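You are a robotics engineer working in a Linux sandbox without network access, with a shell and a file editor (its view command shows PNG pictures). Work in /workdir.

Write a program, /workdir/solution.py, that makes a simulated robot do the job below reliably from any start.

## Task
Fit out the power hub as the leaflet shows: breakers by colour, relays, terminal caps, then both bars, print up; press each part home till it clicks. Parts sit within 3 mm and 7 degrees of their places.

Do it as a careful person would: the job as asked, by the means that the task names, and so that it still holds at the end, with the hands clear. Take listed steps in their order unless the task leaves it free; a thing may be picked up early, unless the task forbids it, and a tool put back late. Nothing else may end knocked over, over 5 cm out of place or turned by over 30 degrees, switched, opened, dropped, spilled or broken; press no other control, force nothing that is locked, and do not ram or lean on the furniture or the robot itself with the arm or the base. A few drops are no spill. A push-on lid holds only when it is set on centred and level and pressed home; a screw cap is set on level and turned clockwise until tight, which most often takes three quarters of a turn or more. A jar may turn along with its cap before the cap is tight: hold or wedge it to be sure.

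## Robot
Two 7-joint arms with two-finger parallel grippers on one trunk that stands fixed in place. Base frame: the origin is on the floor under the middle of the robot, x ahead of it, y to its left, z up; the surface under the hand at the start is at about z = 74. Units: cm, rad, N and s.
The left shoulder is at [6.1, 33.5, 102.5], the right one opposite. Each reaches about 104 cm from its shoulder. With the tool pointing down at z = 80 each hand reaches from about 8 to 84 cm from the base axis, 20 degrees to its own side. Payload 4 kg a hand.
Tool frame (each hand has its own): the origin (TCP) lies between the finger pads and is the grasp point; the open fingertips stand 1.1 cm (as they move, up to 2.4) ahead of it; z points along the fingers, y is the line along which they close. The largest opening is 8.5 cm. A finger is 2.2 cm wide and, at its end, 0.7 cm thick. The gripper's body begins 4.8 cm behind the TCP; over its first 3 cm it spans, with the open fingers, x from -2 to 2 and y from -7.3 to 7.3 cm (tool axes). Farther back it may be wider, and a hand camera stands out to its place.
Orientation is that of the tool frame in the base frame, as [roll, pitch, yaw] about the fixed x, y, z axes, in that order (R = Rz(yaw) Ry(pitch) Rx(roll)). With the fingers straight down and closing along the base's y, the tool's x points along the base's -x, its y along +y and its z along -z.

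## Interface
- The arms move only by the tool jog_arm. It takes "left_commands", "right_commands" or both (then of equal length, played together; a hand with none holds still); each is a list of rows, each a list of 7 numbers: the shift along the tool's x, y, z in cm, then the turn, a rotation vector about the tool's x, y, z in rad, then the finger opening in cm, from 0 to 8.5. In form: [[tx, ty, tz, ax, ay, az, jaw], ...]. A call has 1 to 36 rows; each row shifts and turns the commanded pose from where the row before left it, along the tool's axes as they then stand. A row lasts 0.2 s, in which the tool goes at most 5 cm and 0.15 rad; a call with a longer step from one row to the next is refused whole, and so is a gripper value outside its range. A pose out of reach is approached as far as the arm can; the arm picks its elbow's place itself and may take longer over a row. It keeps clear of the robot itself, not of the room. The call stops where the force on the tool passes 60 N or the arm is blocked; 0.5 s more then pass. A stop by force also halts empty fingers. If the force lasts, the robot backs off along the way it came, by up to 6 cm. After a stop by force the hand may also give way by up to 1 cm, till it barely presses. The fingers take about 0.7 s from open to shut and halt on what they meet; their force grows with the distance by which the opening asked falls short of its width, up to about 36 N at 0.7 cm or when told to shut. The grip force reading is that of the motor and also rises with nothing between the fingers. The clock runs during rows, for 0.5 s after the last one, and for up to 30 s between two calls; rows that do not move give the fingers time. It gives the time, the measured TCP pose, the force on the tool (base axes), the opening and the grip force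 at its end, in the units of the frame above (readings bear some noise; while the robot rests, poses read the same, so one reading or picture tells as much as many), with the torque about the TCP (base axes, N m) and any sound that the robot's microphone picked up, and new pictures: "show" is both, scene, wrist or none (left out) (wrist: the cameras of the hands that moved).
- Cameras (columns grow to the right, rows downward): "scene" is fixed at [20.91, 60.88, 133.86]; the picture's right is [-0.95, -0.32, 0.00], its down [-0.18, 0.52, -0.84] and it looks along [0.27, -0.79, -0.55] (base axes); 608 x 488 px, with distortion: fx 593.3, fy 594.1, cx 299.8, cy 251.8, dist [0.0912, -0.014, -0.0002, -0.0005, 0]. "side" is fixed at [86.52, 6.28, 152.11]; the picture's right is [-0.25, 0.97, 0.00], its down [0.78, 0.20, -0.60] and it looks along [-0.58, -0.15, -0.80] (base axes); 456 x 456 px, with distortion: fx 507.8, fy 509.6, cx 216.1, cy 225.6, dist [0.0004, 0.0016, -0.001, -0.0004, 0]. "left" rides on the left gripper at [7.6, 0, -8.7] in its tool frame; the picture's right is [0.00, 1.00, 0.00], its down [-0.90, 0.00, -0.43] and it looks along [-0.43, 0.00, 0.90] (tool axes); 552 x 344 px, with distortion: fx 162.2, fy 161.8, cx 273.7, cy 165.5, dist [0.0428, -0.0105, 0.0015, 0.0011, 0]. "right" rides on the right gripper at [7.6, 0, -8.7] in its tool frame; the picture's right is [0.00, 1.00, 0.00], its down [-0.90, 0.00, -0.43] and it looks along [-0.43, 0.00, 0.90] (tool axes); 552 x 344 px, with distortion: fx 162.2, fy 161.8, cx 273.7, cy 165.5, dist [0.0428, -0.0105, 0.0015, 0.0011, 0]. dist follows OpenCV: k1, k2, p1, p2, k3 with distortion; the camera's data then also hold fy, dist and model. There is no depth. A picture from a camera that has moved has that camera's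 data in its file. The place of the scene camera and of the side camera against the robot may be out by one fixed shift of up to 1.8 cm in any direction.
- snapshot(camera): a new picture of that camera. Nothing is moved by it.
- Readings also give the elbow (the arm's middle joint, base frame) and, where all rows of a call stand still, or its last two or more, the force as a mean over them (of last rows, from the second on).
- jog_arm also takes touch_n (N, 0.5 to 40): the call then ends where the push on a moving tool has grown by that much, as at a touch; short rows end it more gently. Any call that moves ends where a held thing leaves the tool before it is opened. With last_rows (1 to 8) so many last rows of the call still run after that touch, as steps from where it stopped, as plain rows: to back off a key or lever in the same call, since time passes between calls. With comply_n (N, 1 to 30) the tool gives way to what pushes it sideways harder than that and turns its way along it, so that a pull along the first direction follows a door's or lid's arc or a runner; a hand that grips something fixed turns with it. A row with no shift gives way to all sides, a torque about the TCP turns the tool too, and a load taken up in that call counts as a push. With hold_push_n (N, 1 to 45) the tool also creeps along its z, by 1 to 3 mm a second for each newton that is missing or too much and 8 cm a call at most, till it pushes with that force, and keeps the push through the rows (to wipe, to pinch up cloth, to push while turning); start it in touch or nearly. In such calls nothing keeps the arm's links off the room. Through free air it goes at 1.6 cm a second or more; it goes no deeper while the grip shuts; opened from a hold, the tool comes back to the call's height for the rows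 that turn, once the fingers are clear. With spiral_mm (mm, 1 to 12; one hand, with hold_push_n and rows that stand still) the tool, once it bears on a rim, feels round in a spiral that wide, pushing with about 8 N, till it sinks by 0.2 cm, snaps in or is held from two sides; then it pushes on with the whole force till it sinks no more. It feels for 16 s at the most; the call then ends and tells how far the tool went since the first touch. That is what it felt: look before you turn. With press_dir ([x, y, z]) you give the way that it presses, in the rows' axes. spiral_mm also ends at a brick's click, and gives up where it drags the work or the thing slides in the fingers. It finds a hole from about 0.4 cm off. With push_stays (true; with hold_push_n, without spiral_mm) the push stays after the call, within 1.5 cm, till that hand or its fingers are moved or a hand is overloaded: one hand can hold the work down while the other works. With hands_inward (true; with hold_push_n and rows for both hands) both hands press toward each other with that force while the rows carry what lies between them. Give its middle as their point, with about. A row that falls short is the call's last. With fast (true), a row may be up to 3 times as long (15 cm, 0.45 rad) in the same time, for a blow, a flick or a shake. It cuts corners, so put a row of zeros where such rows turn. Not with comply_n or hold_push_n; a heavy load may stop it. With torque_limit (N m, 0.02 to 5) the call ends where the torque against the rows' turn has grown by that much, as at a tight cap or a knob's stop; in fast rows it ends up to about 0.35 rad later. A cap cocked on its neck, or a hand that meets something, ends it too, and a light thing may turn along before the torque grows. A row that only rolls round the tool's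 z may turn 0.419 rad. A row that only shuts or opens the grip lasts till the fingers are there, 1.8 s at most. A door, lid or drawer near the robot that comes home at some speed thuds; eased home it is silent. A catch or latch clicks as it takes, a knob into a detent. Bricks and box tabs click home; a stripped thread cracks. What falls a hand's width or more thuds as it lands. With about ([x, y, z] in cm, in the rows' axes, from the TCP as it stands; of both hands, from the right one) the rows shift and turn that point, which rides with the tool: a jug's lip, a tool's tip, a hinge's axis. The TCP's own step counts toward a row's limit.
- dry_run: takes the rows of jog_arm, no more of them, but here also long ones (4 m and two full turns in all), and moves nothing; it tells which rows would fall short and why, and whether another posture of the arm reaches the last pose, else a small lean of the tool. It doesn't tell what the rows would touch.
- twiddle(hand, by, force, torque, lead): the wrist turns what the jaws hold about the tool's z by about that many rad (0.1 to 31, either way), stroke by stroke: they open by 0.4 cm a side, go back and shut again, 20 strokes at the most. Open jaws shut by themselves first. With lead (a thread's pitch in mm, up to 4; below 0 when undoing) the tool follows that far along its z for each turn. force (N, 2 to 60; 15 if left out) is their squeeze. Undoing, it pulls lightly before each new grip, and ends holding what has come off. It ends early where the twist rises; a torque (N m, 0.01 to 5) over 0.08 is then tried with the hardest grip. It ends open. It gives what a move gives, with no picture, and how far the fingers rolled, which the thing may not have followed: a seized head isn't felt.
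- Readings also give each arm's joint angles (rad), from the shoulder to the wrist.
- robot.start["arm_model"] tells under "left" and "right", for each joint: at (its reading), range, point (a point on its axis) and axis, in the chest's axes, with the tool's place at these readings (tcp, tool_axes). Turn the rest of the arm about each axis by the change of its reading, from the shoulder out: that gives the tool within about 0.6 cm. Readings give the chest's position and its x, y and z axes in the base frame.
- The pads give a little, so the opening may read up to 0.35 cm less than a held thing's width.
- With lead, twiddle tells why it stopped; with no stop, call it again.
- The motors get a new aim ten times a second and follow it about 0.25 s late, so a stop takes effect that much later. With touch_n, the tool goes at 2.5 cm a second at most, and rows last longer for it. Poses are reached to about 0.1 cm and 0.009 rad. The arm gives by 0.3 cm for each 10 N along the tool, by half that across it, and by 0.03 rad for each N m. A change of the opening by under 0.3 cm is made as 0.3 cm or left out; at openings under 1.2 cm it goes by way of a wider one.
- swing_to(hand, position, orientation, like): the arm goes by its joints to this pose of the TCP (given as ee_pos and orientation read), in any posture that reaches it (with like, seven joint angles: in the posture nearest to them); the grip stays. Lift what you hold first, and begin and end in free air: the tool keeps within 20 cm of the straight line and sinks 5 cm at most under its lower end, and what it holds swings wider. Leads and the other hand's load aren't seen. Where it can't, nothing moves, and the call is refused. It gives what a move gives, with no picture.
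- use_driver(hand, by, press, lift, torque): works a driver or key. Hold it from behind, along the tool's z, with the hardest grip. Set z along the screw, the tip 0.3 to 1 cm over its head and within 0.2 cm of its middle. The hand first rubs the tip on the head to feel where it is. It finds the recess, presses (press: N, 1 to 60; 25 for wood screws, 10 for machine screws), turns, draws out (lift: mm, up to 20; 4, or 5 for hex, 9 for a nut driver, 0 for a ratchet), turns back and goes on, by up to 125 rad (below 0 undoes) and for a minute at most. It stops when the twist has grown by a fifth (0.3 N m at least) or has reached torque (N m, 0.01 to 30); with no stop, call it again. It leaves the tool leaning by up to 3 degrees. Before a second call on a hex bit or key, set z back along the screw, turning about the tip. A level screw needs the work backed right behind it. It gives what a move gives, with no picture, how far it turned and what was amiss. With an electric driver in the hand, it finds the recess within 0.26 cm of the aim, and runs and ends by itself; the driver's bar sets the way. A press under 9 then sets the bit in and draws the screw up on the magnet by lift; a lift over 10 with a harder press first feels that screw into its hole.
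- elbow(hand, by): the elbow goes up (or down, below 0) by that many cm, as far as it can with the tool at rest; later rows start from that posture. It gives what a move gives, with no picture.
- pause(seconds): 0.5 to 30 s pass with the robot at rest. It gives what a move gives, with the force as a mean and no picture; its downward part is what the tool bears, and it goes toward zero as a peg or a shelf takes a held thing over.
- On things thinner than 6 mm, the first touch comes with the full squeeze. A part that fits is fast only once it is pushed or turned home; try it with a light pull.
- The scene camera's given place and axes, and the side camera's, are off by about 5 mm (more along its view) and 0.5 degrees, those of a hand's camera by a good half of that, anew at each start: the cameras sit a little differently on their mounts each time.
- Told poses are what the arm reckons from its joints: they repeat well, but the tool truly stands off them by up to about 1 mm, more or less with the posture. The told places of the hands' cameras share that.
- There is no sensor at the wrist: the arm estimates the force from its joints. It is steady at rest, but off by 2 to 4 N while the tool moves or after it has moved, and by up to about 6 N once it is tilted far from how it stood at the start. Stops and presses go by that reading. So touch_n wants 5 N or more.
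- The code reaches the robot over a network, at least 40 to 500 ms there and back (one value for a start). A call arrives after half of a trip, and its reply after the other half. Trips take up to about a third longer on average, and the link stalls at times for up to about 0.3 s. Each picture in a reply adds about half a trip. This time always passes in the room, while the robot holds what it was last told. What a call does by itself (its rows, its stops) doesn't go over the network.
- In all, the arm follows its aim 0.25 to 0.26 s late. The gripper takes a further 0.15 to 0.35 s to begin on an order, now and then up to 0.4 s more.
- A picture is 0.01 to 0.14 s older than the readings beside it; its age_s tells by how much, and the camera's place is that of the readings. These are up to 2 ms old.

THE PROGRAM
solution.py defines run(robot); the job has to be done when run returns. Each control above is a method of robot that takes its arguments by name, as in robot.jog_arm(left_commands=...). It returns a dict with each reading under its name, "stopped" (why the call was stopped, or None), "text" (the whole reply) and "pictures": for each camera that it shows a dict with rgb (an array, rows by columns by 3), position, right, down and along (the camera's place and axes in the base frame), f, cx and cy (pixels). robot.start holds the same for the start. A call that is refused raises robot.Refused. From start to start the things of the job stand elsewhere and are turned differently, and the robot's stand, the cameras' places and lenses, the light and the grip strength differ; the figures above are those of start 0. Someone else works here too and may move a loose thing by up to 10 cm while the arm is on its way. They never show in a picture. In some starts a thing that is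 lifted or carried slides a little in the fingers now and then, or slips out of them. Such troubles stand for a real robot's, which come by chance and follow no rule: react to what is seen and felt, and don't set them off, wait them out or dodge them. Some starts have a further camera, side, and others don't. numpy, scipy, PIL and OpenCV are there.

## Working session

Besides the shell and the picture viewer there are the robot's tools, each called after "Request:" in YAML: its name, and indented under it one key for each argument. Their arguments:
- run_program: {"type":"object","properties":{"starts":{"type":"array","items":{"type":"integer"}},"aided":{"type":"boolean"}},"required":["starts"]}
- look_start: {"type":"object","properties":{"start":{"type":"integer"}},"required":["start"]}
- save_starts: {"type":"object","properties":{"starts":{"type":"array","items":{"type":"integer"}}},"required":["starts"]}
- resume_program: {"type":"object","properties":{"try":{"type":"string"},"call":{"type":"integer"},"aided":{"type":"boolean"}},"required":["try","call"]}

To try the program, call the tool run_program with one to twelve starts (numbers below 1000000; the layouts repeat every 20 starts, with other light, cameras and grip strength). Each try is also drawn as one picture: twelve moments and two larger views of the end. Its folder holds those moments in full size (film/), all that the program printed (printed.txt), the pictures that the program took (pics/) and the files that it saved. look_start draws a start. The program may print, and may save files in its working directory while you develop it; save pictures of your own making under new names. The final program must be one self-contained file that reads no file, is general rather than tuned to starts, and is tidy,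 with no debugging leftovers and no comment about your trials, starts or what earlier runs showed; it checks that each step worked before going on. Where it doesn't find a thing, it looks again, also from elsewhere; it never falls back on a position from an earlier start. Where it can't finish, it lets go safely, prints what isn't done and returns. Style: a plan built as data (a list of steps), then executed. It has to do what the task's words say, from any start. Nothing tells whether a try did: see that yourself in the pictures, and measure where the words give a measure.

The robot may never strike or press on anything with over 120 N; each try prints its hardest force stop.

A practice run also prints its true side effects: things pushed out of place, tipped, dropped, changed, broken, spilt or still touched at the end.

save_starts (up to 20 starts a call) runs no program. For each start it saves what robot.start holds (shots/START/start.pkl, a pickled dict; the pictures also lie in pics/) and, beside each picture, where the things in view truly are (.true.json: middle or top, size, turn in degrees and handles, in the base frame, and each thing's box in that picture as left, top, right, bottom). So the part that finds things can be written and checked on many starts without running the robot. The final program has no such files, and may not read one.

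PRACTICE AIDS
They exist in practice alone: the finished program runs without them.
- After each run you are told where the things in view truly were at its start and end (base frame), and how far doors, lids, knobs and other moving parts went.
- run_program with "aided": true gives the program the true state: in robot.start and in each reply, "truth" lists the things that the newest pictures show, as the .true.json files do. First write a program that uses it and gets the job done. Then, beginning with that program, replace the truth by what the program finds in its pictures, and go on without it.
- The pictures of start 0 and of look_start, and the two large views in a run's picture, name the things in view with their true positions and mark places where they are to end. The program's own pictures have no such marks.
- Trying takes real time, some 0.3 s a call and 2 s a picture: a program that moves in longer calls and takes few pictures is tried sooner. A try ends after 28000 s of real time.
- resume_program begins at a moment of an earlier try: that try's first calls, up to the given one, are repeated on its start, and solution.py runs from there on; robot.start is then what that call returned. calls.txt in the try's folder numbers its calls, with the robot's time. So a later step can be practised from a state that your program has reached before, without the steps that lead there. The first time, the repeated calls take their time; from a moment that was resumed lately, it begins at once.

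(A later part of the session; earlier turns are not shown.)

View /workdir/v/a.png

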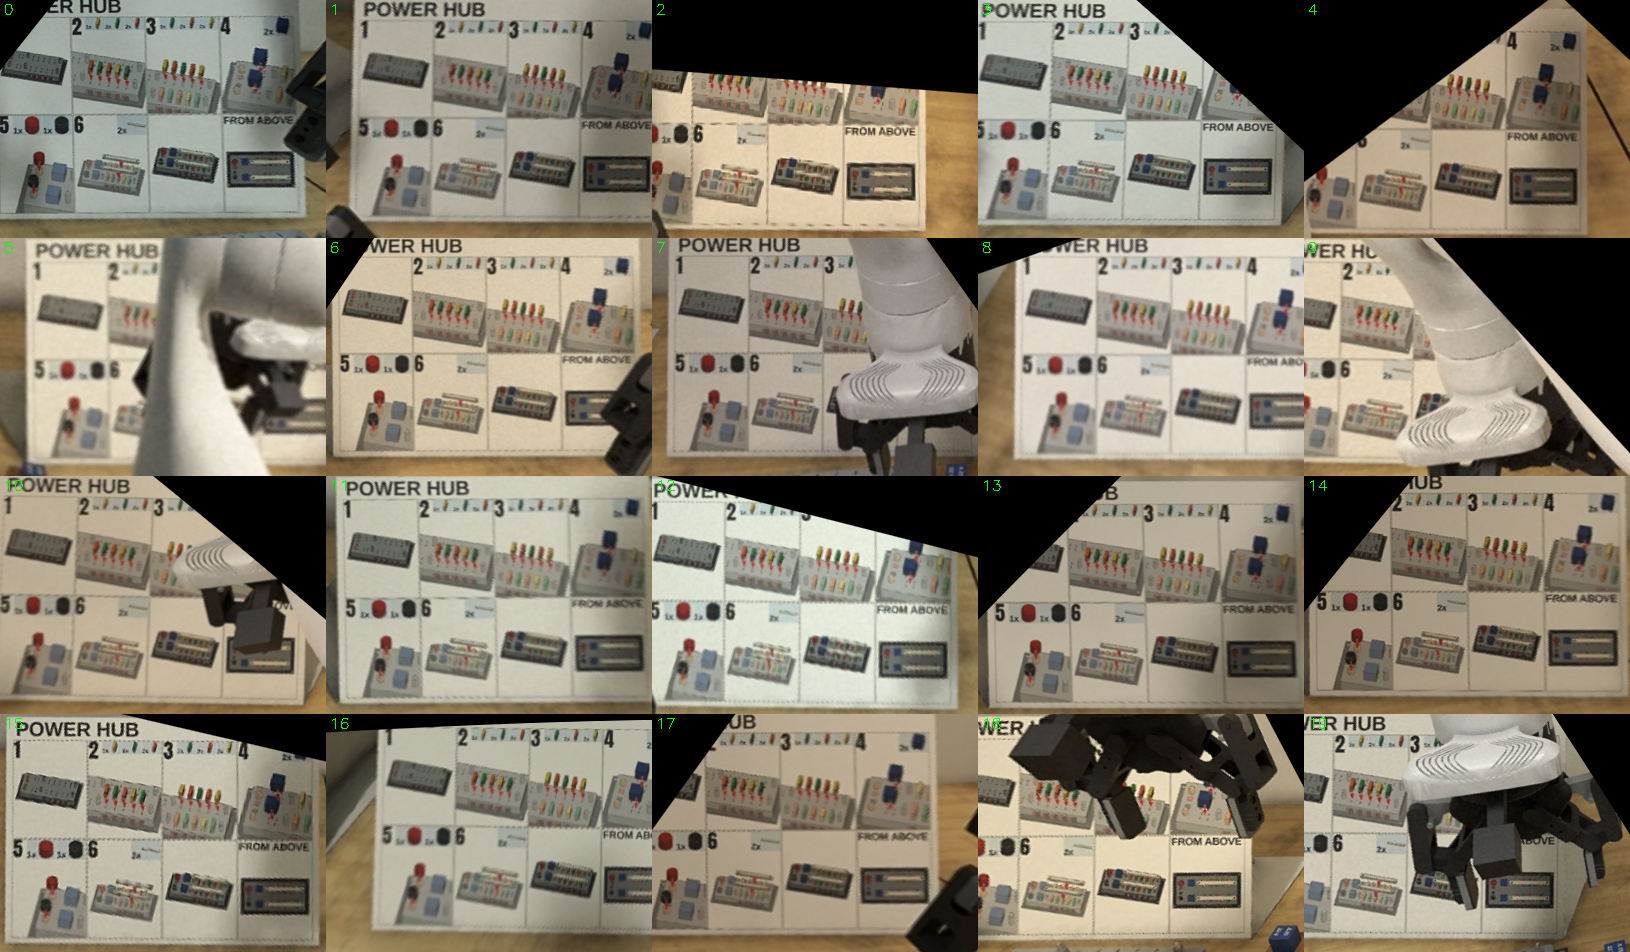

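```bash
cd /workdir; ls; wc -l src/*.py; cat dev/build.py
```

```text
dev
pics
runs
shots
solution.py
src
start0
v
   88 src/a_head.py
  206 src/b_hub.py
  366 src/c_parts.py
  163 src/c_stray.py
  436 src/d_arm.py
  580 src/e_job.py
 1839 total
import glob,sys
src=''.join(open(f).read() for f in sorted(glob.glob('/workdir/src/[a-z]_*.py')))
if sys.argv[1]=='final': src=''.join(l for l in src.splitlines(True) if not l.rstrip().endswith('#dev'))
else:
    src+=open('/workdir/dev/harness.py').read()
    for extra in sys.argv[2:]: src+=open(f'/workdir/dev/{extra}.py').read()
compile(src,'s','exec'); open('/workdir/solution.py','w').write(src); print(len(src.splitlines()),'lines')
```

```bash
cd /workdir; cat src/a_head.py src/b_hub.py
```

```text
"""Fit out the power hub as its leaflet shows: breakers, relays, terminal caps, bars.

Lengths are in cm, angles in rad. The hub's own frame has u toward its far row
and v toward the terminals.
"""
import re
from collections import namedtuple
from functools import lru_cache
from itertools import combinations, product

import cv2
import numpy as np
from scipy.optimize import least_squares, linear_sum_assignment
from scipy.spatial.transform import Rotation

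# ------------------------------------------------------------------ the kit

TABLE = 74.0
DECK = TABLE + 3.2                      # top face of the hub
RACK = TABLE + 1.9                      # top face of a parts rack
PLATE = TABLE + 0.4                     # the hub's base plate
FOREFIELD = (-21.0, -12.0)              # u of the free strip of table before the hub
HUB_HALF = np.array([5.6, 12.0])
PLATE_HALF = np.array([6.9, 13.3])
NEAR, FAR = -3.0, 3.0                   # u of the two rows
BREAKER_V = (1.0, -1.4, -3.8, -6.2, -8.6)
RELAY_V, STUD_V, BAR_V = 6.2, 10.3, -3.8
BAR_HOLE = 7.0                          # from the middle of a bar to each hole

# size: the body along u, v and z as it sits on the hub; blades: what stands out below it;
# rest, mouth, home: height of the body's top where it is laid out, where the part meets
# the mouth of its seat and where it is home; bite: how far down it the fingertips reach;
# enter: how far it is led into its seat before it is let go.
Kind = namedtuple("Kind", "name size blades rest mouth home bite enter")
BREAKER = Kind("breaker", (2.9, 0.9, 2.2), 1.2, RACK + 2.2, DECK + 3.4, DECK + 2.2, 1.0, 0.65)
RELAY = Kind("relay", (2.6, 2.6, 2.5), 1.2, RACK + 2.5, DECK + 3.7, DECK + 2.5, 1.0, 0.65)
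CAP = Kind("cap", (2.2, 2.2, 2.0), 0.0, TABLE + 2.0, DECK + 3.3, DECK + 2.0, 1.2, 0.8)
BAR = Kind("bar", (1.6, 15.8, 1.0), 0.0, TABLE + 1.0, DECK + 4.2, DECK + 3.3, 0.8, 0.7)
KIND_OF = {"orange": BREAKER, "green": BREAKER, "yellow": BREAKER, "blue": RELAY,
           "red": CAP, "black": CAP, "white": BAR}

Seat = namedtuple("Seat", "colour u v")
LEAFLET = [
    [Seat(c, NEAR, v) for c, v in zip(("orange", "green", "orange", "yellow", "green"), BREAKER_V)],
    [Seat(c, FAR, v) for c, v in zip(("yellow", "orange", "green", "orange", "yellow"), BREAKER_V)],
    [Seat("blue", FAR, RELAY_V), Seat("blue", NEAR, RELAY_V)],
    [Seat("red", FAR, STUD_V), Seat("black", NEAR, STUD_V)],
    [Seat("white", FAR, BAR_V), Seat("white", NEAR, BAR_V)],
]

# Dark slits on the hub's deck (u, v, length), and the middles of its printed marks.
SLITS = ([(u + du, v, 0.85) for u in (NEAR, FAR) for du in (-0.8, 0.8) for v in BREAKER_V]
         + [(u + du, RELAY_V + dv, 0.7) for u in (NEAR, FAR) for du in (-0.65, 0.65) for dv in (-0.8, 0.8)])
PRINTS = ([(u, v) for u in (-4.9, 4.9) for v in BREAKER_V]
          + [(0.0, v) for v in (6.9, 5.5, -0.8, -2.0, -3.2, -4.5, -5.8, -7.0)]
          + [(-1.1, STUD_V), (1.1, STUD_V)])

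UP = np.array([0.0, 0.0, 1.0])
AROUND = np.arange(12) * np.pi / 6


def spin(yaw):
    c, s = np.cos(yaw), np.sin(yaw)
    return np.array([(c, -s, 0), (s, c, 0), (0, 0, 1)])


def turn_onto(a, b):
    """The least turn that brings one unit vector onto another."""
    return Rotation.from_rotvec(np.cross(a, b) / np.sinc(np.arccos(np.clip(a @ b, -1, 1)) / np.pi)).as_matrix()


def wrap(angle, period=2 * np.pi):
    return (angle + period / 2) % period - period / 2


def ramp(x, zero, one):
    return np.clip((x - zero) / (one - zero), 0.0, 1.0)


class Hub(namedtuple("Hub", "x y yaw")):
    def point(self, u, v, z=DECK):
        c, s = np.cos(self.yaw), np.sin(self.yaw)
        return np.stack(np.broadcast_arrays(self.x + c * u - s * v, self.y + s * u + c * v, z), -1)

    def local(self, point):
        d = np.asarray(point)[..., :2] - (self.x, self.y)
        return d @ spin(self.yaw)[:2, :2]


# ------------------------------------------------------------------ pictures

class View:
    """A picture with its camera; fix is the shift and turn by which the camera's mount is off."""

    def __init__(self, picture, fix=np.zeros(6), white=np.ones(3)):
        self.picture, self.white = picture, white
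        left, _, right = np.linalg.svd(np.array([picture[k] for k in ("right", "down", "along")], float))
        told = left @ right
        self.axes = Rotation.from_rotvec(fix[3:]).as_matrix() @ told
        self.origin = np.asarray(picture["position"], float) + fix[:3] @ told
        self.focal = np.array([picture["f"], picture.get("fy", picture["f"])])
        self.centre = np.array([picture["cx"], picture["cy"]])
        self.dist = np.asarray(picture.get("dist", np.zeros(5)), float)
        self.covered = np.zeros(picture["rgb"].shape[:2], np.uint8)
        self._rgb = None

    @property
    def rgb(self):
        if self._rgb is None:
            self._rgb = (self.picture["rgb"] / self.white).astype(np.float32)
        return self._rgb

    def project(self, points):
        q = (np.asarray(points, float) - self.origin) @ self.axes.T
        x, y = np.moveaxis(q[..., :2] / np.maximum(q[..., 2:], 1e-3), -1, 0)
        r2 = x * x + y * y
        k1, k2, p1, p2, k3 = self.dist
        bounded = np.minimum(r2, 4.5)
        gain = 1 + bounded * (k1 + bounded * (k2 + bounded * k3))
        bent = np.stack([x * gain + 2 * p1 * x * y + p2 * (r2 + 2 * x * x),
                         y * gain + 2 * p2 * x * y + p1 * (r2 + 2 * y * y)], -1)
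        return np.where(r2[..., None] < 4.5, bent * self.focal + self.centre, -999.0)

    def sample(self, image, pixels, outside=0.0):
        """The image at an array (rows, columns, 2) of pixel places."""
        return cv2.remap(image, pixels.astype(np.float32), None, cv2.INTER_LINEAR, borderValue=(outside,) * 4)

    def cover(self, corners):
        """Leave out of account what lies within the outline of these points."""
        pixels = self.project(corners)
        if pixels.min() > -900:
            hull = cv2.convexHull(np.round(pixels).astype(np.int32))
            cv2.fillConvexPoly(self.covered, hull, 1)
            cv2.polylines(self.covered, [hull], True, 1, 3)

    def unhidden(self, pixels):
        """Which pixels lie in the part of the picture that neither the fingers nor other things cover."""
        x, y = np.moveaxis((pixels - self.centre) / self.focal, -1, 0)
        height, width = self.picture["rgb"].shape[:2]
        inside = (pixels > 2).all(-1) & (pixels[..., 0] < width - 3) & (pixels[..., 1] < height - 3)
        columns, rows = np.moveaxis(np.clip(np.round(pixels), 0, (width - 1, height - 1)).astype(int), -1, 0)
        return inside & (y < 0.06 + 0.3 * ramp(np.abs(x), 0.6, 1.0)) & (self.covered[rows, columns] == 0)


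def grid(low, high, step):
    return np.meshgrid(*(np.arange(a, b + step / 2, step) for a, b in zip(low, high)), indexing="ij")


def peak(score):
    """Place of a score map's highest value, finer than its cells, and that value."""
    at = np.array(np.unravel_index(score.argmax(), score.shape))
    fine = at.astype(float)
    for axis, step in enumerate(np.eye(2, dtype=int)):
        if not 0 < at[axis] < score.shape[axis] - 1:
            return fine, 0.0
        a, b, c = (score[tuple(at + k * step)] for k in (-1, 0, 1))
        fine[axis] += 0.5 * (a - c) / min(a - 2 * b + c, -1e-9)
    return fine, float(score.max())


# ------------------------------------------------------------------ finding the hub

DECK_CELL = 0.04
DECK_REACH = HUB_HALF + 1.2
DECK_U, DECK_V = grid(-DECK_REACH, DECK_REACH, DECK_CELL)


def drawn_slits():
    image = np.zeros(DECK_U.shape, np.float32)
    for u, v, length in SLITS:
        image += (ramp(np.abs(DECK_U - u), length / 2 + 0.02, length / 2 - 0.02)
                  * ramp(np.abs(DECK_V - v), 0.11, 0.07))
    return cv2.GaussianBlur(image, (0, 0), 0.09 / DECK_CELL)


def deck_marks(view, hub):
    """The deck as from above, with its dark marks bright; nan where it can't be seen."""
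    pixels = view.project(hub.point(DECK_U, DECK_V))
    grey = cv2.GaussianBlur(view.sample(view.rgb, pixels).mean(2), (0, 0), 1.0)
    ground = cv2.morphologyEx(grey, cv2.MORPH_CLOSE, np.ones((19, 19), np.uint8))
    return np.where(view.unhidden(pixels), 1 - grey / (ground + 1), np.nan).astype(np.float32)


def match_marks(view, hub, pattern, marks, search=0.3, least=0.75):
    """Those of the marks (u, v) that the view shows, and where they seem to lie on the deck."""
    image = deck_marks(view, hub)
    half, slack = round(0.62 / DECK_CELL), round(search / DECK_CELL)
    known, seen = [], []
    for mark in marks:
        i, j = np.round((np.array(mark[:2]) + DECK_REACH) / DECK_CELL).astype(int)
        wide = half + slack
        window = image[max(i - wide, 0):i + wide + 1, max(j - wide, 0):j + wide + 1]
        if window.shape != (2 * wide + 1,) * 2 or np.isnan(window).any():
            continue
        patch = pattern[i - half:i + half + 1, j - half:j + half + 1]
        at, score = peak(cv2.matchTemplate(window, patch, cv2.TM_CCOEFF_NORMED))
        if score > least:
            known.append(mark[:2])
            seen.append(mark[:2] + (at - slack) * DECK_CELL)
    return np.reshape(known, (-1, 2)), np.reshape(seen, (-1, 2))


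def shifted_hub(hub, known, seen, about=(0.0, 0.0), stiffness=4.0):
    """The hub's pose that brings the marks to where they were seen, and how many agree.

    A camera nearer or farther than told swells the deck; the pose is exact at the place about.
    """
    target = hub.point(*seen.T)[:, :2]

    def misfit(x):
        apart = Hub(*(hub + x[:3])).point(*(known + x[3] * (known - about)).T)[:, :2] - target
        return np.r_[apart.ravel(), x[2:] * stiffness]

    start = np.r_[-np.median(misfit(np.zeros(4))[:-2].reshape(-1, 2), 0), 0.0, 0.0]
    x = least_squares(misfit, start, loss="soft_l1", f_scale=0.03).x
    agreeing = np.linalg.norm(misfit(x)[:-2].reshape(-1, 2), axis=1) < 0.12
    return Hub(*(hub + x[:3])), int(agreeing.sum())


def lock_on_hub(view, hub):
    """A rough pose of the hub made exact by its slits, and how many of them confirm it."""
    pattern, slack = drawn_slits(), round(1.1 / DECK_CELL)
    best = (-1.0, hub)
    for turn in (0.0, -0.03, 0.03, -0.06, 0.06):
        turned = hub._replace(yaw=hub.yaw + turn)
        image = np.nan_to_num(deck_marks(view, turned))
        at, score = peak(cv2.matchTemplate(image, pattern[slack:-slack, slack:-slack], cv2.TM_CCOEFF_NORMED))
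        if score > best[0]:
            best = (score, Hub(*turned.point(*(at - slack) * DECK_CELL)[:2], turned.yaw))
    known, seen = match_marks(view, best[1], pattern, SLITS, search=0.42, least=0.6)
    return shifted_hub(best[1], known, seen, stiffness=0.5) if len(known) >= 6 else (hub, 0)


def guess_hub(view, count=4):
    """Rough poses of things that look like the hub: a grey deck in a dark rim on wood."""
    cell = 0.3
    x, y = grid((20, -45), (100, 45), cell)
    pixels = view.project(np.dstack([x, y, np.full(x.shape, DECK)]))
    rgb, seen = view.sample(view.rgb, pixels) + 4, view.unhidden(pixels)
    warmth, light = np.log(rgb[..., 0] / rgb[..., 2]), rgb.mean(2)
    wood_warmth, wood_light = np.percentile(warmth[seen], 75), np.percentile(light[seen], 75)
    neutral = ramp(wood_warmth - warmth, 0.2, 0.4) * seen
    deck = (neutral * ramp(light / wood_light, 0.45, 0.65) * ramp(light / wood_light, 1.45, 1.25)).astype(np.float32)
    wood = (ramp(wood_warmth - warmth, 0.3, 0.15) * seen).astype(np.float32)
    yaws = np.arange(-0.6, 0.61, 0.06)
    scores = []
    for yaw in yaws:
        u, v = np.moveaxis(np.abs(Hub(0, 0, yaw).local(np.dstack(grid((-18, -18), (18, 18), cell)))), -1, 0)
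        out = np.maximum(u - HUB_HALF[0], v - HUB_HALF[1])
        inner, rim, outer = (mask.astype(np.float32) / mask.sum()
                             for mask in (out < 0, (out > 0) & (out < 1.2), (out > 1.8) & (out < 3.2)))
        scores.append(cv2.filter2D(deck, -1, inner - rim, borderType=cv2.BORDER_CONSTANT)
                      + 0.5 * cv2.filter2D(wood, -1, outer, borderType=cv2.BORDER_CONSTANT))
    scores, guesses = np.array(scores), []
    for _ in range(count):
        k, i, j = np.unravel_index(scores.argmax(), scores.shape)
        guesses.append(Hub(x[i, j], y[i, j], yaws[k]))
        scores[:, np.hypot(x - x[i, j], y - y[i, j]) < 1.5] = 0
    return guesses


def calibrate(pictures, hub):
    """The camera's mounting error and the hub's pose from several views, or None if they disagree."""
    pattern, sightings = drawn_slits(), []
    for picture in pictures:
        view = View(picture)
        rough, count = lock_on_hub(view, hub)
        if count >= 8:
            known, seen = match_marks(view, rough, pattern, SLITS, search=0.42)
            sightings.append((picture, known, view.project(rough.point(*seen.T))))
    if len(sightings) < 3:
        return None

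    def pixel_errors(x):
        errors = []
        for (picture, known, pixels), sag in zip(sightings, x[9:].reshape(-1, 3)):
            errors.append(View(picture, x[:6]).project(Hub(*x[6:9]).point(*known.T) + sag) - pixels)
        return np.concatenate(errors).ravel()

    def misfit(x):
        return np.r_[pixel_errors(x) / 0.25, x[:3] / 0.5, x[3:6] / 0.008, x[9:] / 0.04]

    x = least_squares(misfit, np.r_[np.zeros(6), hub, np.zeros(3 * len(sightings))]).x
    x = least_squares(misfit, x, loss="soft_l1", f_scale=2.0).x
    if np.median(np.abs(pixel_errors(x))) > 0.5:
        return None
    return x[:6], Hub(*x[6:9])


def deck_white(views, hub):
    """The camera's colour cast, from the grey of the deck."""
    pixels = [view.project(hub.point(*grid((-4.5, -9), (4.5, 9), 0.5))) for view in views]
    grey = np.median(np.concatenate([view.sample(view.rgb, at)[view.unhidden(at)] for view, at in zip(views, pixels)]), 0)
    return grey / grey.mean()
```

```bash
cd /workdir; cat src/c_parts.py
```

```text
# ------------------------------------------------------------------ finding the parts

class Part(namedtuple("Part", "colour centre axes")):
    """A part's body: its middle, and its u, v and z axes as columns."""

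    @property
    def kind(self):
        return KIND_OF[self.colour]

    @property
    def yaw(self):
        level = 0 if abs(self.axes[2, 0]) < 0.7 else 1
        return np.arctan2(self.axes[1, level], self.axes[0, level]) - level * np.pi / 2

    @property
    def top(self):
        return self.centre + self.axes[:, 2] * self.kind.size[2] / 2

    @property
    def foot(self):
        """Height of the part's lowest point."""
        return self.bulk()[:, 2].min()

    @property
    def stands(self):
        return self.axes[2, 2] > 0.995

    def place(self, points):
        return self.centre + np.asarray(points) @ self.axes.T

    def moved(self, twist):
        return Part(self.colour, self.centre + twist[:3], Rotation.from_rotvec(twist[3:]).as_matrix() @ self.axes)

    def corners(self):
        half = np.array(self.kind.size) / 2
        if self.kind is CAP:
            around = np.arange(24) * np.pi / 12
            return np.array([(r * np.cos(a), r * np.sin(a), z) for a in around
                             for r, z in ((half[0], -half[2]), (half[0], half[2] - 0.15), (half[0] - 0.1, half[2]))])
        return half * CUBE

    def blade_tips(self):
        return 0.6 * self.corners() * (1, 1, 0) - (0, 0, self.kind.size[2] / 2 + self.kind.blades)

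    def bulk(self):
        """Points all along the part, in the base frame."""
        return self.place(np.concatenate([self.corners() * (1, share, 1) for share in np.linspace(0, 1, 7)]
                                         + [self.blade_tips()]))


Sighting = namedtuple("Sighting", "worth part")
Box = namedtuple("Box", "centre axes half")
CUBE = np.array([(a, b, c) for a in (-1, 1) for b in (-1, 1) for c in (-1, 1)])


def clearance(points, boxes, radii=0.0):
    """How far the points, or balls round them, stay from the boxes; below 0 if one reaches inside."""
    least = np.inf
    for box in boxes:
        beyond = np.abs((points - box.centre) @ box.axes) - box.half
        apart = np.linalg.norm(np.maximum(beyond, 0), axis=1) + np.minimum(beyond.max(1), 0)
        least = min(least, (apart - radii).min())
    return least


def plugged_in(part, boxes):
    """Whether the part stands with its blades in one of the boxes."""
    return bool(part.kind.blades) and part.axes[2, 2] > 0.95 and clearance(part.place(part.blade_tips()), boxes) < -0.3


def upright(colour, xy, top, yaw):
    return Part(colour, np.r_[xy[:2], top - KIND_OF[colour].size[2] / 2], spin(yaw))


def colour_map(view, colour):
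    """For each pixel, from 0 to 1, how much it has this colour."""
    hue, sat, val = np.moveaxis(cv2.cvtColor(cv2.GaussianBlur(view.rgb, (0, 0), 0.5), cv2.COLOR_RGB2HSV), -1, 0)
    hue = (hue + 60) % 360 - 60

    def band(a, b, c, d):
        return ramp(hue, a, b) * ramp(hue, d, c)

    wood = band(26, 31, 43, 47) * ramp(sat, 0.25, 0.33) * ramp(sat, 0.66, 0.58)
    light = val / (np.median(val[wood > 0.5]) if (wood > 0.5).sum() > 200 else 170.0)
    lit, glare = ramp(val, 12, 25), ramp(light, 0.6, 0.9)
    maps = {
        "wood": lambda: band(22, 26, 45, 52) * ramp(sat, 0.25, 0.35) * ramp(sat, 0.8, 0.68) * ramp(light, 0.2, 0.35),
        "orange": lambda: lit * np.maximum(band(8, 12, 24, 28) * ramp(sat, 0.62, 0.76),
                                           band(8, 11, 20, 24) * ramp(sat, 0.35, 0.45) * ramp(light, 0.9, 1.1)),
        "yellow": lambda: lit * np.maximum(band(35, 40, 55, 65) * ramp(sat, 0.58, 0.72),
                                           band(42, 45, 55, 65) * ramp(sat, 0.35, 0.45) * ramp(light, 1.0, 1.15)),
        "green": lambda: lit * band(65, 95, 160, 175) * ramp(sat + 0.12 * glare, 0.18, 0.32),
        "blue": lambda: lit * band(185, 205, 250, 270) * ramp(sat + 0.1 * glare, 0.16, 0.28),
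        "red": lambda: lit * band(-25, -15, 8, 15) * ramp(sat + 0.2 * glare, 0.38, 0.52),
        "black": lambda: ramp(light, 0.75, 0.55) * cv2.dilate(
            ramp(light, 0.62, 0.48) * ramp(sat * light, 0.13, 0.08) * ramp(sat, 0.45, 0.33), np.ones((3, 3))),
        "white": lambda: ramp(light, 0.55, 0.75) * ramp(sat, 0.28, 0.18),
    }
    return maps[colour]().astype(np.float32)


def outline(view, part, spacing=0.15, corners=None):
    """Points of the part's outline in its own frame, with their pixels and outward normals."""
    corners = part.corners() if corners is None else corners
    q = (part.place(corners) - view.origin) @ view.axes.T
    flat = q[:, :2] / np.maximum(q[:, 2:], 1.0)
    hull = corners[cv2.convexHull((flat * 1000).astype(np.float32), returnPoints=False).ravel()]
    points, ahead = [], []
    for a, b in zip(hull, np.roll(hull, -1, 0)):
        length = np.linalg.norm(b - a)
        count = int(min(max(length / spacing, 1), 40))
        along = a + np.outer((np.arange(count) + 0.5) / count, b - a)
        points.append(along)
        ahead.append(along + 0.01 * (b - a) / length)
    points = np.concatenate(points)
    pixels = view.project(part.place(points))
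    tangent = view.project(part.place(np.concatenate(ahead))) - pixels
    return points, pixels, tangent[:, ::-1] * (1, -1) / (np.linalg.norm(tangent, axis=1, keepdims=True) + 1e-9)


def edges(view, part):
    """As outline, with the rim of the face that is uppermost, which light and shade seldom blur."""
    corners, up = part.corners(), np.round(part.axes[2] / np.abs(part.axes[2]).max() * 0.501)
    face = corners[corners @ up > (corners @ up).max() - 0.01]
    rims = [outline(view, part)] + ([outline(view, part, corners=face)] if len(face) >= 4 else [])
    return [np.concatenate(column) for column in zip(*rims)]


def likeness(view, part, tint, wood=None):
    """How well the part's outline encloses the colour, from 0 to 1; with wood, it must lie on wood."""
    pixels = outline(view, part, 0.5)[1]
    if view.unhidden(pixels).mean() < 0.4 or pixels.min() < -200:
        return 0.0
    low = np.maximum(pixels.min(0).astype(int) - 7, 0)
    high = np.minimum(pixels.max(0).astype(int) + 9, tint.shape[::-1])
    window = np.s_[low[1]:high[1], low[0]:high[0]]
    fine = np.zeros(((high - low) * 4)[::-1], np.uint8)
    cv2.fillConvexPoly(fine, cv2.convexHull(np.round((pixels - low) * 4 + 1.5).astype(np.int32)), 255)
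    inside = cv2.resize(fine, tuple(high - low), interpolation=cv2.INTER_AREA) / 255.0
    seen = view.unhidden(np.dstack(np.meshgrid(np.arange(low[0], high[0]), np.arange(low[1], high[1]))))
    away = cv2.distanceTransform((inside < 0.5).astype(np.uint8), cv2.DIST_L2, 3)
    near, colour = seen & (away < 4), tint[window]
    score = np.minimum(inside, colour)[near].sum() / (np.maximum(inside, colour)[near].sum() + 1e-6)
    ring = seen & (away > 2.5) & (away < 6.5)
    if wood is not None and ring.any():
        score *= ramp(wood[window][ring].mean(), *((0.1, 0.35) if part.kind.blades else (0.3, 0.7)))
    return float(score)


def edge_offsets(view, tint, pixels, normals, reach):
    """How far along each normal the colour's edge lies, and how clear it is."""
    steps = np.arange(-reach - 2, reach + 2.1, 0.5)
    rays = pixels[:, None] + normals[:, None] * steps[None, :, None]
    rgb, colour = view.sample(view.rgb, rays), view.sample(tint, rays)
    change = np.linalg.norm(rgb[:, 4:] - rgb[:, :-4], axis=2)
    leaves = np.clip(colour[:, :-8] - colour[:, 8:], 0, 1)
    crest = (change[:, 2:-2] >= change[:, 1:-3]) & (change[:, 2:-2] >= change[:, 3:-1])
    merit = crest * np.sqrt(change[:, 2:-2]) * (leaves + 0.1) * np.exp(-0.5 * (steps[4:-4] / reach) ** 2)
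    best, each = merit.argmax(1), np.arange(len(pixels))
    a, b, c = (change[each, best + 2 + k] for k in (-1, 0, 1))
    offset = steps[best + 4] + 0.25 * np.clip((a - c) / np.minimum(a - 2 * b + c, -1e-6), -1, 1)
    return offset, ramp(b, 10, 40) * (0.3 + 0.7 * leaves[each, best]) * crest[each, best]


def search_edges(view, part, tint, shifts, turns):
    """The part after that shift and turn which lay its edges best on the picture's."""
    best = (-1.0, part)
    for twist in turns:
        turned = part.moved(twist)
        points, _, normals = edges(view, turned)
        pixels = view.project(turned.place(points) + shifts[:, None])
        inner, outer = pixels - 1.3 * normals, pixels + 1.3 * normals
        change = np.linalg.norm(view.sample(view.rgb, inner) - view.sample(view.rgb, outer), axis=2)
        merit = np.sqrt(np.minimum(change, 90)) * (0.25 + view.sample(tint, pixels - 2.0 * normals))
        facing = np.stack([np.clip(normals @ way, 0, 1) ** 2 for way in ((1, 0), (-1, 0), (0, 1), (0, -1))], 1)
        score = np.log(merit @ facing / (facing.sum(0) + 1e-6) + 0.5).sum(1)
        if score.max() > best[0]:
            best = (score.max(), turned._replace(centre=turned.centre + shifts[score.argmax()]))
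    return best[1]


def fit_outline(views, tints, part, freedoms, reaches=(4.0, 2.5, 1.5), between_fingers=False):
    """The part moved onto its outline in the pictures, and the share of the outline that agrees.

    freedoms: the twists (shift, turn) by which it may be off, each as long as it is likely to be.
    """
    freedoms = np.array(freedoms, float)
    x, agreeing = np.zeros(len(freedoms)), 0.0
    for reach in reaches:
        rims, weights, in_sight = [], [], 0
        for view, tint in zip(views, tints):
            points, pixels, normals = edges(view, part.moved(x @ freedoms))
            offset, weight = edge_offsets(view, tint, pixels, normals, reach)
            seen = np.ones(len(pixels), bool) if between_fingers else view.unhidden(pixels)
            rims.append((view, points, pixels + normals * offset[:, None], normals))
            weights.append(weight * seen)
            in_sight += seen.sum()
        weight = np.concatenate(weights)

        def across(y):
            moved = part.moved(y @ freedoms)
            return np.concatenate([((view.project(moved.place(points)) - target) * normals).sum(1)
                                   for view, points, target, normals in rims])

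        for _ in range(4):
            error = across(x)
            slope = np.array([(across(x + 0.01 * e) - error) / 0.01 for e in np.eye(len(x))]).T
            trust = weight / (1 + (error / (0.35 * reach)) ** 2) / 0.6 ** 2
            x = x - np.linalg.solve(slope.T @ (slope * trust[:, None]) + np.eye(len(x)), slope.T @ (trust * error) + x)
        agreeing = ((np.abs(error) < 0.9) & (weight > 0.15)).sum() / max(in_sight, 1)
    return part.moved(x @ freedoms), float(agreeing)


def shift(direction, by):
    return np.r_[np.asarray(direction) * by, 0, 0, 0]


def turn(axis, by):
    return np.r_[0, 0, 0, np.asarray(axis) * by]


LEVEL_FREEDOMS = (shift((1, 0, 0), 1.0), shift((0, 1, 0), 1.0), turn(UP, 0.3))


def colour_spots(views, tints, kind, points):
    """Those of a level grid of points at which the colour gathers, as (strength, point), the best first."""
    cell, pixels = np.linalg.norm(points[1, 0] - points[0, 0]), [view.project(points) for view in views]
    seen = np.array([view.unhidden(at) for view, at in zip(views, pixels)])
    colour = np.array([view.sample(tint, at) for view, tint, at in zip(views, tints, pixels)])
    flat = (((colour * seen).sum(0) / np.maximum(seen.sum(0), len(views) / 2)) ** len(views)).astype(np.float32)
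    if kind is BAR:
        responses = []
        for yaw in np.arange(0, np.pi, np.pi / 36):
            a, b = np.moveaxis(np.abs(Hub(0, 0, yaw).local(np.dstack(grid((-9.6,) * 2, (9.6,) * 2, cell)))), -1, 0)
            inner, outer = (a < 0.7) & (b < 7.8), (a < 1.9) & (b < 9.2) & ((a > 1.3) | (b > 8.3))
            responses.append(cv2.filter2D(flat, -1, (inner / inner.sum() - outer / outer.sum()).astype(np.float32)))
        response = np.max(responses, 0) / 0.45
    else:
        response = (cv2.GaussianBlur(flat, (0, 0), 0.6 / cell) - cv2.GaussianBlur(flat, (0, 0), 1.8 / cell)) / 0.17
    tops = (response >= cv2.dilate(response, np.ones((11, 11), np.uint8))) & (response > 0.4)
    return sorted(zip(response[tops], points[tops]), key=lambda spot: -spot[0])[:14]


def bench(hub, height):
    return hub.point(*grid((-36, -46), (18, 46), 0.2), height)


def best_guess(view, tint, poses):
    return max(poses, key=lambda part: likeness(view, part, tint))


def find_parts(view, colour, hub):
    """The loose parts of a colour that the view shows, as (likeness, part)."""
    kind, tint, wood = KIND_OF[colour], colour_map(view, colour), colour_map(view, "wood")
    turns = {BREAKER: np.arange(12) / 12, RELAY: np.arange(4) / 8, CAP: [0.0], BAR: np.arange(36) / 36}[kind]
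    found = []
    for strength, spot in colour_spots([view], [tint], kind, bench(hub, kind.rest - kind.size[2] / 2)):
        if strength < 1:
            break
        part = best_guess(view, tint, [upright(colour, spot, kind.rest, np.pi * t) for t in turns])
        part, _ = fit_outline([view], [tint], part, LEVEL_FREEDOMS)
        found.append((likeness(view, part, tint, wood), relay_by_its_print(view, part) if kind is RELAY else part))
    return found


def relay_by_its_print(view, part):
    """The relay turned so that the two lines printed on it run along its v axis."""
    across, along = grid((-0.1, -0.9), (0.1, 0.9), 0.05)
    strip = np.dstack([across, along, np.full(along.shape, RELAY.size[2] / 2)])
    return min((part, part.moved(turn(UP, np.pi / 2))),
               key=lambda relay: view.sample(view.rgb, view.project(relay.place(strip))).mean())


def look_closely(view, part):
    """A part that was seen from afar, as a near view shows it: (likeness, part)."""
    tint = colour_map(view, part.colour)
    most, step = {BREAKER: (0.6, 0.06), RELAY: (0.8, 0.08), CAP: (0.0, 1.0), BAR: (0.12, 0.015)}[part.kind]
    shifts = np.dstack(grid((-1.2, -1.2), (1.2, 1.2), 0.1)).reshape(-1, 2) @ np.eye(2, 3)
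    part = search_edges(view, part, tint, shifts, [turn(UP, by) for by in np.arange(-most, most + 0.001, step)])
    part, _ = fit_outline([view], [tint], part, LEVEL_FREEDOMS, (1.5, 1.5))
    if part.kind is RELAY:
        part = relay_by_its_print(view, part)
    return likeness(view, part, tint), part


def look_at_gripped(view, part, tool):
    """A part on which the fingers have just shut: halfway between where it was thought and is seen to be."""
    x, y, z = tool.T
    freedoms = (shift(x, 0.12), shift(y, 0.03), shift(z, 0.015), turn(y, 0.01 if part.stands else 0.05), turn(UP, 0.005))
    seen, agreeing = fit_outline([view], [colour_map(view, part.colour)], part, freedoms, (3.0, 2.0, 1.5), between_fingers=True)
    look_at_gripped.log = f"{agreeing:.2f} {((seen.centre - part.centre) @ tool).round(2)} turn {(Rotation.from_matrix(seen.axes @ part.axes.T).as_rotvec() @ tool).round(3)}"  #dev
    return seen._replace(centre=(seen.centre + part.centre) / 2) if agreeing > 0.4 else part


def look_at_carried(view, part, tool):
    """A held part as the view shows it; it may have slid down between the fingers."""
    x, y, _ = tool.T
    tint = colour_map(view, part.colour)
    freedoms = (shift(UP, 0.15), shift(x, 0.03), shift(y, 0.03), turn(y, 0.015), turn(UP, 0.005))
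    fits = [fit_outline([view], [tint], part.moved(shift(UP, -slid)), freedoms, (2.5, 2.0, 1.5), between_fingers=True)
            for slid in (0.0, 0.3, 0.6)]
    seen, agreeing = max(fits, key=lambda fit: fit[1] - 0.1 * abs(fit[0].centre[2] - part.centre[2]))
    slid = part.centre[2] - seen.centre[2]
    look_at_carried.log = f"{agreeing:.2f} shift {((seen.centre - part.centre) @ tool).round(2)} turn {(Rotation.from_matrix(seen.axes @ part.axes.T).as_rotvec() @ tool).round(3)}"  #dev
    return seen.moved(shift(UP, slid * ramp(slid, 0.3, 0.1))) if agreeing > 0.35 else part


def rack_of(parts):
    """The rack in which most of these parts stand in a row, with a margin round it; or None."""
    places = np.array([part.centre[:2] for part in parts])
    row = []
    for a, b in combinations(places, 2):
        across = np.abs((places - a) @ ((b - a)[::-1] * (1, -1))) / (np.linalg.norm(b - a) + 1e-9)
        row = max(row, places[across < 0.45], key=len)
    if len(row) < 3:
        return None
    along = np.linalg.svd(row - row.mean(0))[2][0]
    reach = (row - row.mean(0)) @ along
    middle = row.mean(0) + along * (reach.max() + reach.min()) / 2
    return Box(np.r_[middle, (TABLE + RACK) / 2], spin(np.arctan2(-along[0], along[1])),
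               np.array([2.75, np.ptp(reach) / 2 + 3.3, (RACK - TABLE) / 2]))


def squared_in_rack(part, racks):
    """A part that stands in one of the racks, with the rack's yaw, which is known more exactly."""
    for rack in reversed(racks):
        off = wrap(np.arctan2(rack.axes[1, 0], rack.axes[0, 0]) - part.yaw, np.pi)
        if abs(off) < 0.1 and plugged_in(part, [rack]):
            return part.moved(turn(UP, off))
    return part


def rack_came_along(before, after, part, lift):
    """Whether the rack round a part has risen with the hand between the two views."""
    u, v = grid((-3.0, -5.5), (3.0, 5.5), 0.1)
    points = part.place(np.dstack([u, v, np.full(u.shape, RACK - part.centre[2])]))
    for view, by in ((before, 0.0), (after, lift)):
        view.cover(part.bulk() + by)
    pixels = [view.project(at) for view, at in ((before, points), (after, points), (after, points + lift))]
    seen = before.unhidden(pixels[0]) & after.unhidden(pixels[1]) & after.unhidden(pixels[2])
    was, stayed, rose = (view.sample(cv2.GaussianBlur(view.rgb, (0, 0), 1.0), at)[seen] + 10
                         for view, at in zip((before, after, after), pixels))
    rack_came_along.log = int(seen.sum()), np.log(rose / was).std().round(3), np.log(stayed / was).std().round(3)  #dev
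    return seen.sum() > 300 and np.log(rose / was).std() < 0.8 * np.log(stayed / was).std()


def top_seen(view, part):
    """How much of the part's top has its colour in the view; 1 if it can't be seen."""
    half = np.array(part.kind.size) / 2
    u, v = grid(-0.6 * half[:2], 0.6 * half[:2], 0.1)
    pixels = view.project(part.place(np.dstack([u, v, np.full(u.shape, half[2])])))
    seen = view.unhidden(pixels)
    return float(view.sample(colour_map(view, part.colour), pixels)[seen].mean()) if seen.mean() > 0.5 else 1.0


def leaflet_foot(views, hub):
    """Where the wood ends behind the hub: the u and the yaw of the leaflet's lower edge."""
    u, v = grid((7.6, -16), (24, 16), 0.25)
    wood = np.zeros(u.shape)
    for view in views:
        cover_obstacles(view, hub_boxes(hub), hub.point(8, 0, TABLE))
        pixels = view.project(hub.point(u, v, TABLE))
        wood += (view.sample(colour_map(view, "wood"), pixels) - 0.3) * view.unhidden(pixels)
    edges = product(np.arange(9, 21, 0.2), np.arange(-0.5, 0.51, 0.015))
    return max(edges, key=lambda edge: wood[u < edge[0] - np.tan(edge[1]) * v].sum())
```

```bash
cd /workdir; cat src/c_stray.py
```

```text
# ------------------------------------------------------------------ a part that has fallen or been moved

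ALL_FREEDOMS = tuple(shift(axis, 0.7) for axis in np.eye(3)) + tuple(turn(axis, 0.25) for axis in np.eye(3))
ON_EACH_FACE = [np.roll(np.eye(3), k, 1) for k in range(3)]
BLADES = {BREAKER: ([(u, 0.0) for u in (-0.8, 0.8)], 0.36),                         # places (u, v), half width
          RELAY: ([(u, v) for u in (-0.65, 0.65) for v in (-0.8, 0.8)], 0.28)}


def cover_obstacles(view, boxes, point):
    """Leave out of the view those things that may stand between its camera and the point."""
    for box in boxes:
        corners = box.centre + (box.half * CUBE) @ box.axes.T
        nearest = box.centre + box.axes @ np.clip((point - box.centre) @ box.axes, -box.half, box.half)
        if corners[:, 2].max() > max(point[2] + 0.3, BAR.rest + 0.2) and (nearest - point)[:2] @ (view.origin - point)[:2] > 0:
            view.cover(np.maximum(corners, (-np.inf, -np.inf, point[2])))


def lying_poses(colour, centre, tilts=()):
    """The part on each of its faces and at each yaw: flat, and propped up by the tilts."""
    faces, yaws = {BREAKER: (3, np.arange(15) / 15), RELAY: (1, np.arange(8) / 16),
                   CAP: (2, np.arange(12) / 12), BAR: (2, np.arange(45) / 45)}[KIND_OF[colour]]
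    props = [np.eye(3)] + [Rotation.from_euler(axis, tilt).as_matrix() for axis in "xy" for tilt in tilts]
    return [Part(colour, centre, spin(np.pi * yaw) @ prop @ face)
            for face in ON_EACH_FACE[:faces] for yaw in yaws for prop in props]


def climb(part, score):
    """The part shifted and turned, step by step, as long as its score rises."""
    best, turn_by = score(part), 0.04 if part.kind is BAR else 0.15
    for size in (1.0, 0.5):
        for _ in range(5):
            before = best
            steps = [shift(axis, 0.4) for axis in np.eye(3)] + [turn(axis, turn_by) for axis in part.axes.T]
            for step in steps:
                for way in (size, -size):
                    moved = part.moved(way * step)
                    rating = score(moved)
                    if rating > best:
                        best, part = rating, moved
                        break
            if best == before:
                break
    return part


def laid_flat(part):
    """The part with a face exactly level, if one nearly is; else None."""
    nearest = np.abs(part.axes[2]).argmax()
    axis = part.axes[:, nearest] * np.sign(part.axes[2, nearest])
    if part.kind is CAP and nearest != 2:
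        axis = UP - part.axes[:, 2] * part.axes[2, 2]
    return part.moved(turn(np.cross(axis, UP), 1.0)) if axis[2] > np.cos(0.12) else None


def blades_seen(views, part):
    """How clearly the views show blades where the part would have them; None if they would be hidden."""
    places, half_width = BLADES[part.kind]
    roots = np.array([(u, v, -part.kind.size[2] / 2 - out) for u, v in places for out in (0.3, 0.5, 0.7, 0.9)])
    ridges = []
    for view in views:
        middle, further, side = (view.project(part.place(roots + by)) for by in ((0, 0, 0), (0, 0, -0.1), (half_width, 0, 0)))
        normal = (further - middle)[:, ::-1] * (1, -1) / (np.linalg.norm(further - middle, axis=1, keepdims=True) + 1e-9)
        beside = normal * (np.abs(((side - middle) * normal).sum(1, keepdims=True)) + 2.0)
        on, left, right = view.sample(view.rgb, np.array([middle, middle + beside, middle - beside]))
        ridge = np.sqrt(np.clip(((on - left) * (on - right)).sum(1), 0, None)) / (on.mean(1) + left.mean(1) + 20)
        body = cv2.convexHull(view.project(part.place(part.corners())).astype(np.float32))
        clear = [cv2.pointPolygonTest(body, tuple(pixel), True) < -1.5 for pixel in middle]
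        facing = part.axes[:, 2] @ (view.origin - part.place(roots[0])) < 0
        ridges += list(np.minimum(ridge, 0.5)[view.unhidden(middle) & (facing | np.array(clear))])
    return np.mean(ridges) if len(ridges) > len(roots) else None


def face_samples(views, part, points, way):
    """For each view that sees the part's top (way 1) or bottom (-1): how squarely, and the grey at the points."""
    spots = part.place(np.c_[points, np.full(len(points), way * part.kind.size[2] / 2)])
    for view in views:
        gaze = view.origin - spots.mean(0)
        square, pixels = way * part.axes[:, 2] @ gaze / np.linalg.norm(gaze), view.project(spots)
        if square > 0.25 and view.unhidden(pixels).mean() > 0.7:
            yield square, view.sample(view.rgb, pixels[None])[0].mean(1)


def bore_seen(views, part, way):
    """How much darker the middle of one end of a cap is than its rim."""
    circles = np.concatenate([np.c_[np.cos(AROUND), np.sin(AROUND)] * radius for radius in (0.4, 0.95)])
    seen = [(square, 1 - np.median(grey[:12]) / (np.median(grey[12:]) + 2))
            for square, grey in face_samples(views, part, circles, way)]
    return np.average([dark for _, dark in seen], weights=[square for square, _ in seen]) if seen else 0.2


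def print_seen(views, part, way):
    """How mottled the top or bottom of a relay or bar is, and how far all views agree on the pattern."""
    strip = grid((-0.9, -0.9), (0.9, 0.9), 0.1) if part.kind is RELAY else grid((-0.3, -4.5), (0.3, 4.5), 0.1)
    seen = list(face_samples(views, part, np.dstack(strip).reshape(-1, 2), way))
    if not seen:
        return 0.07, 0.0
    weights, greys = [square for square, _ in seen], np.array([grey / (grey.mean() + 10) for _, grey in seen])
    mottled = np.average(greys.std(1), weights=weights)
    return mottled, np.average(greys, 0, weights).std() / (mottled + 0.02) * (len(seen) >= 3)


def right_way_round(views, part, boxes):
    """Of the poses that fill the same space, the one that fits the part's blades, bore or print."""
    def evidence(turned):
        kind = turned.kind
        if kind is CAP:
            return bore_seen(views, turned, -1)
        if kind is BAR:
            return print_seen(views, turned, 1)[0]
        if turned.foot < TABLE - 0.5:
            return -1.0
        plugged = plugged_in(turned, boxes)
        borne = plugged or min(abs(turned.foot - level) for level in (TABLE, RACK, DECK)) < 0.35
        blades = None if plugged else blades_seen(views, turned)
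        (top, flat), (bottom, _) = (print_seen(views, turned, way) if kind is RELAY else (0, 0) for way in (1, -1))
        printed = min(top, 0.25) + min(bottom, 0.25) + 0.3 * ramp(flat, 0.62, 0.8) * ramp(top, 0.12, 0.2)
        return (0.09 if blades is None else blades) + printed + 0.1 * borne

    alike = Rotation.create_group("O").as_matrix() if part.kind is RELAY else (np.eye(3), np.diag((1, -1, -1)))
    ranked = sorted(((evidence(part._replace(axes=part.axes @ way)), k) for k, way in enumerate(alike)), reverse=True)  #dev
    right_way_round.log = [round(float(e), 2) for e, _ in ranked[::4 if part.kind is RELAY else 1][:3]]  #dev
    return max((part._replace(axes=part.axes @ way) for way in alike), key=evidence)


def locate(views, colour, near, boxes):
    """The part that lies in any pose near a place, from several views: (likeness, part)."""
    kind, tints = KIND_OF[colour], [colour_map(view, colour) for view in views]
    reach = 14.0 if kind is BAR else 7.0
    u, v = grid((-reach,) * 2, (reach,) * 2, 0.2)
    spots = []
    for height in np.arange(TABLE + 0.5, DECK + 4.0, 0.5):
        level = colour_spots(views, tints, kind, Hub(*near[:2], 0.0).point(u, v, height))
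        spots += [spot for spot in level if np.linalg.norm((spot[1] - near)[:2]) < 4.5][:1]
    if not spots:
        return 0.0, None
    centres = [centre for _, centre in sorted(spots, key=lambda spot: -spot[0])[:6]]
    for view in views:
        cover_obstacles(view, boxes, centres[0])

    def score(part):
        sunk = TABLE - part.place(part.corners())[:, 2].min()
        return np.mean([likeness(view, part, tint) for view, tint in zip(views, tints)]) - 0.2 * ramp(sunk, 0.2, 1.0)

    guesses = sorted((max(lying_poses(colour, centre), key=score) for centre in centres), key=score, reverse=True)[:3]
    guesses = [climb(guess, score) for guess in guesses]
    tilts = (0.3, -0.3) if kind is BAR else (0.4, 0.8, -0.4)
    propped = sorted(lying_poses(colour, max(guesses, key=score).centre, tilts), key=score, reverse=True)[:4]
    guesses += [climb(guess, score) for guess in propped]
    fits = [fit_outline(views, tints, guess, ALL_FREEDOMS, (3.0, 2.0, 1.5)) for guess in guesses]
    part, agreeing = max(fits, key=lambda fit: score(fit[0]) + fit[1])
    flat = laid_flat(part)
    if flat:
        part, agreeing = fit_outline(views, tints, flat, LEVEL_FREEDOMS + (shift(UP, 0.3),), (1.5,))
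    part = right_way_round(views, part, boxes)
    for level in (TABLE, RACK, DECK):
        if flat and abs(part.foot - level) < 0.3:
            part = part.moved(shift(UP, level - part.foot))
    if kind is RELAY and part.axes[2, 2] > 0.9:
        part = relay_by_its_print(views[0], part)
    locate.log = f"{score(part):.2f} {agreeing:.2f}"  #dev
    return (score(part) + agreeing) / 2, part
```

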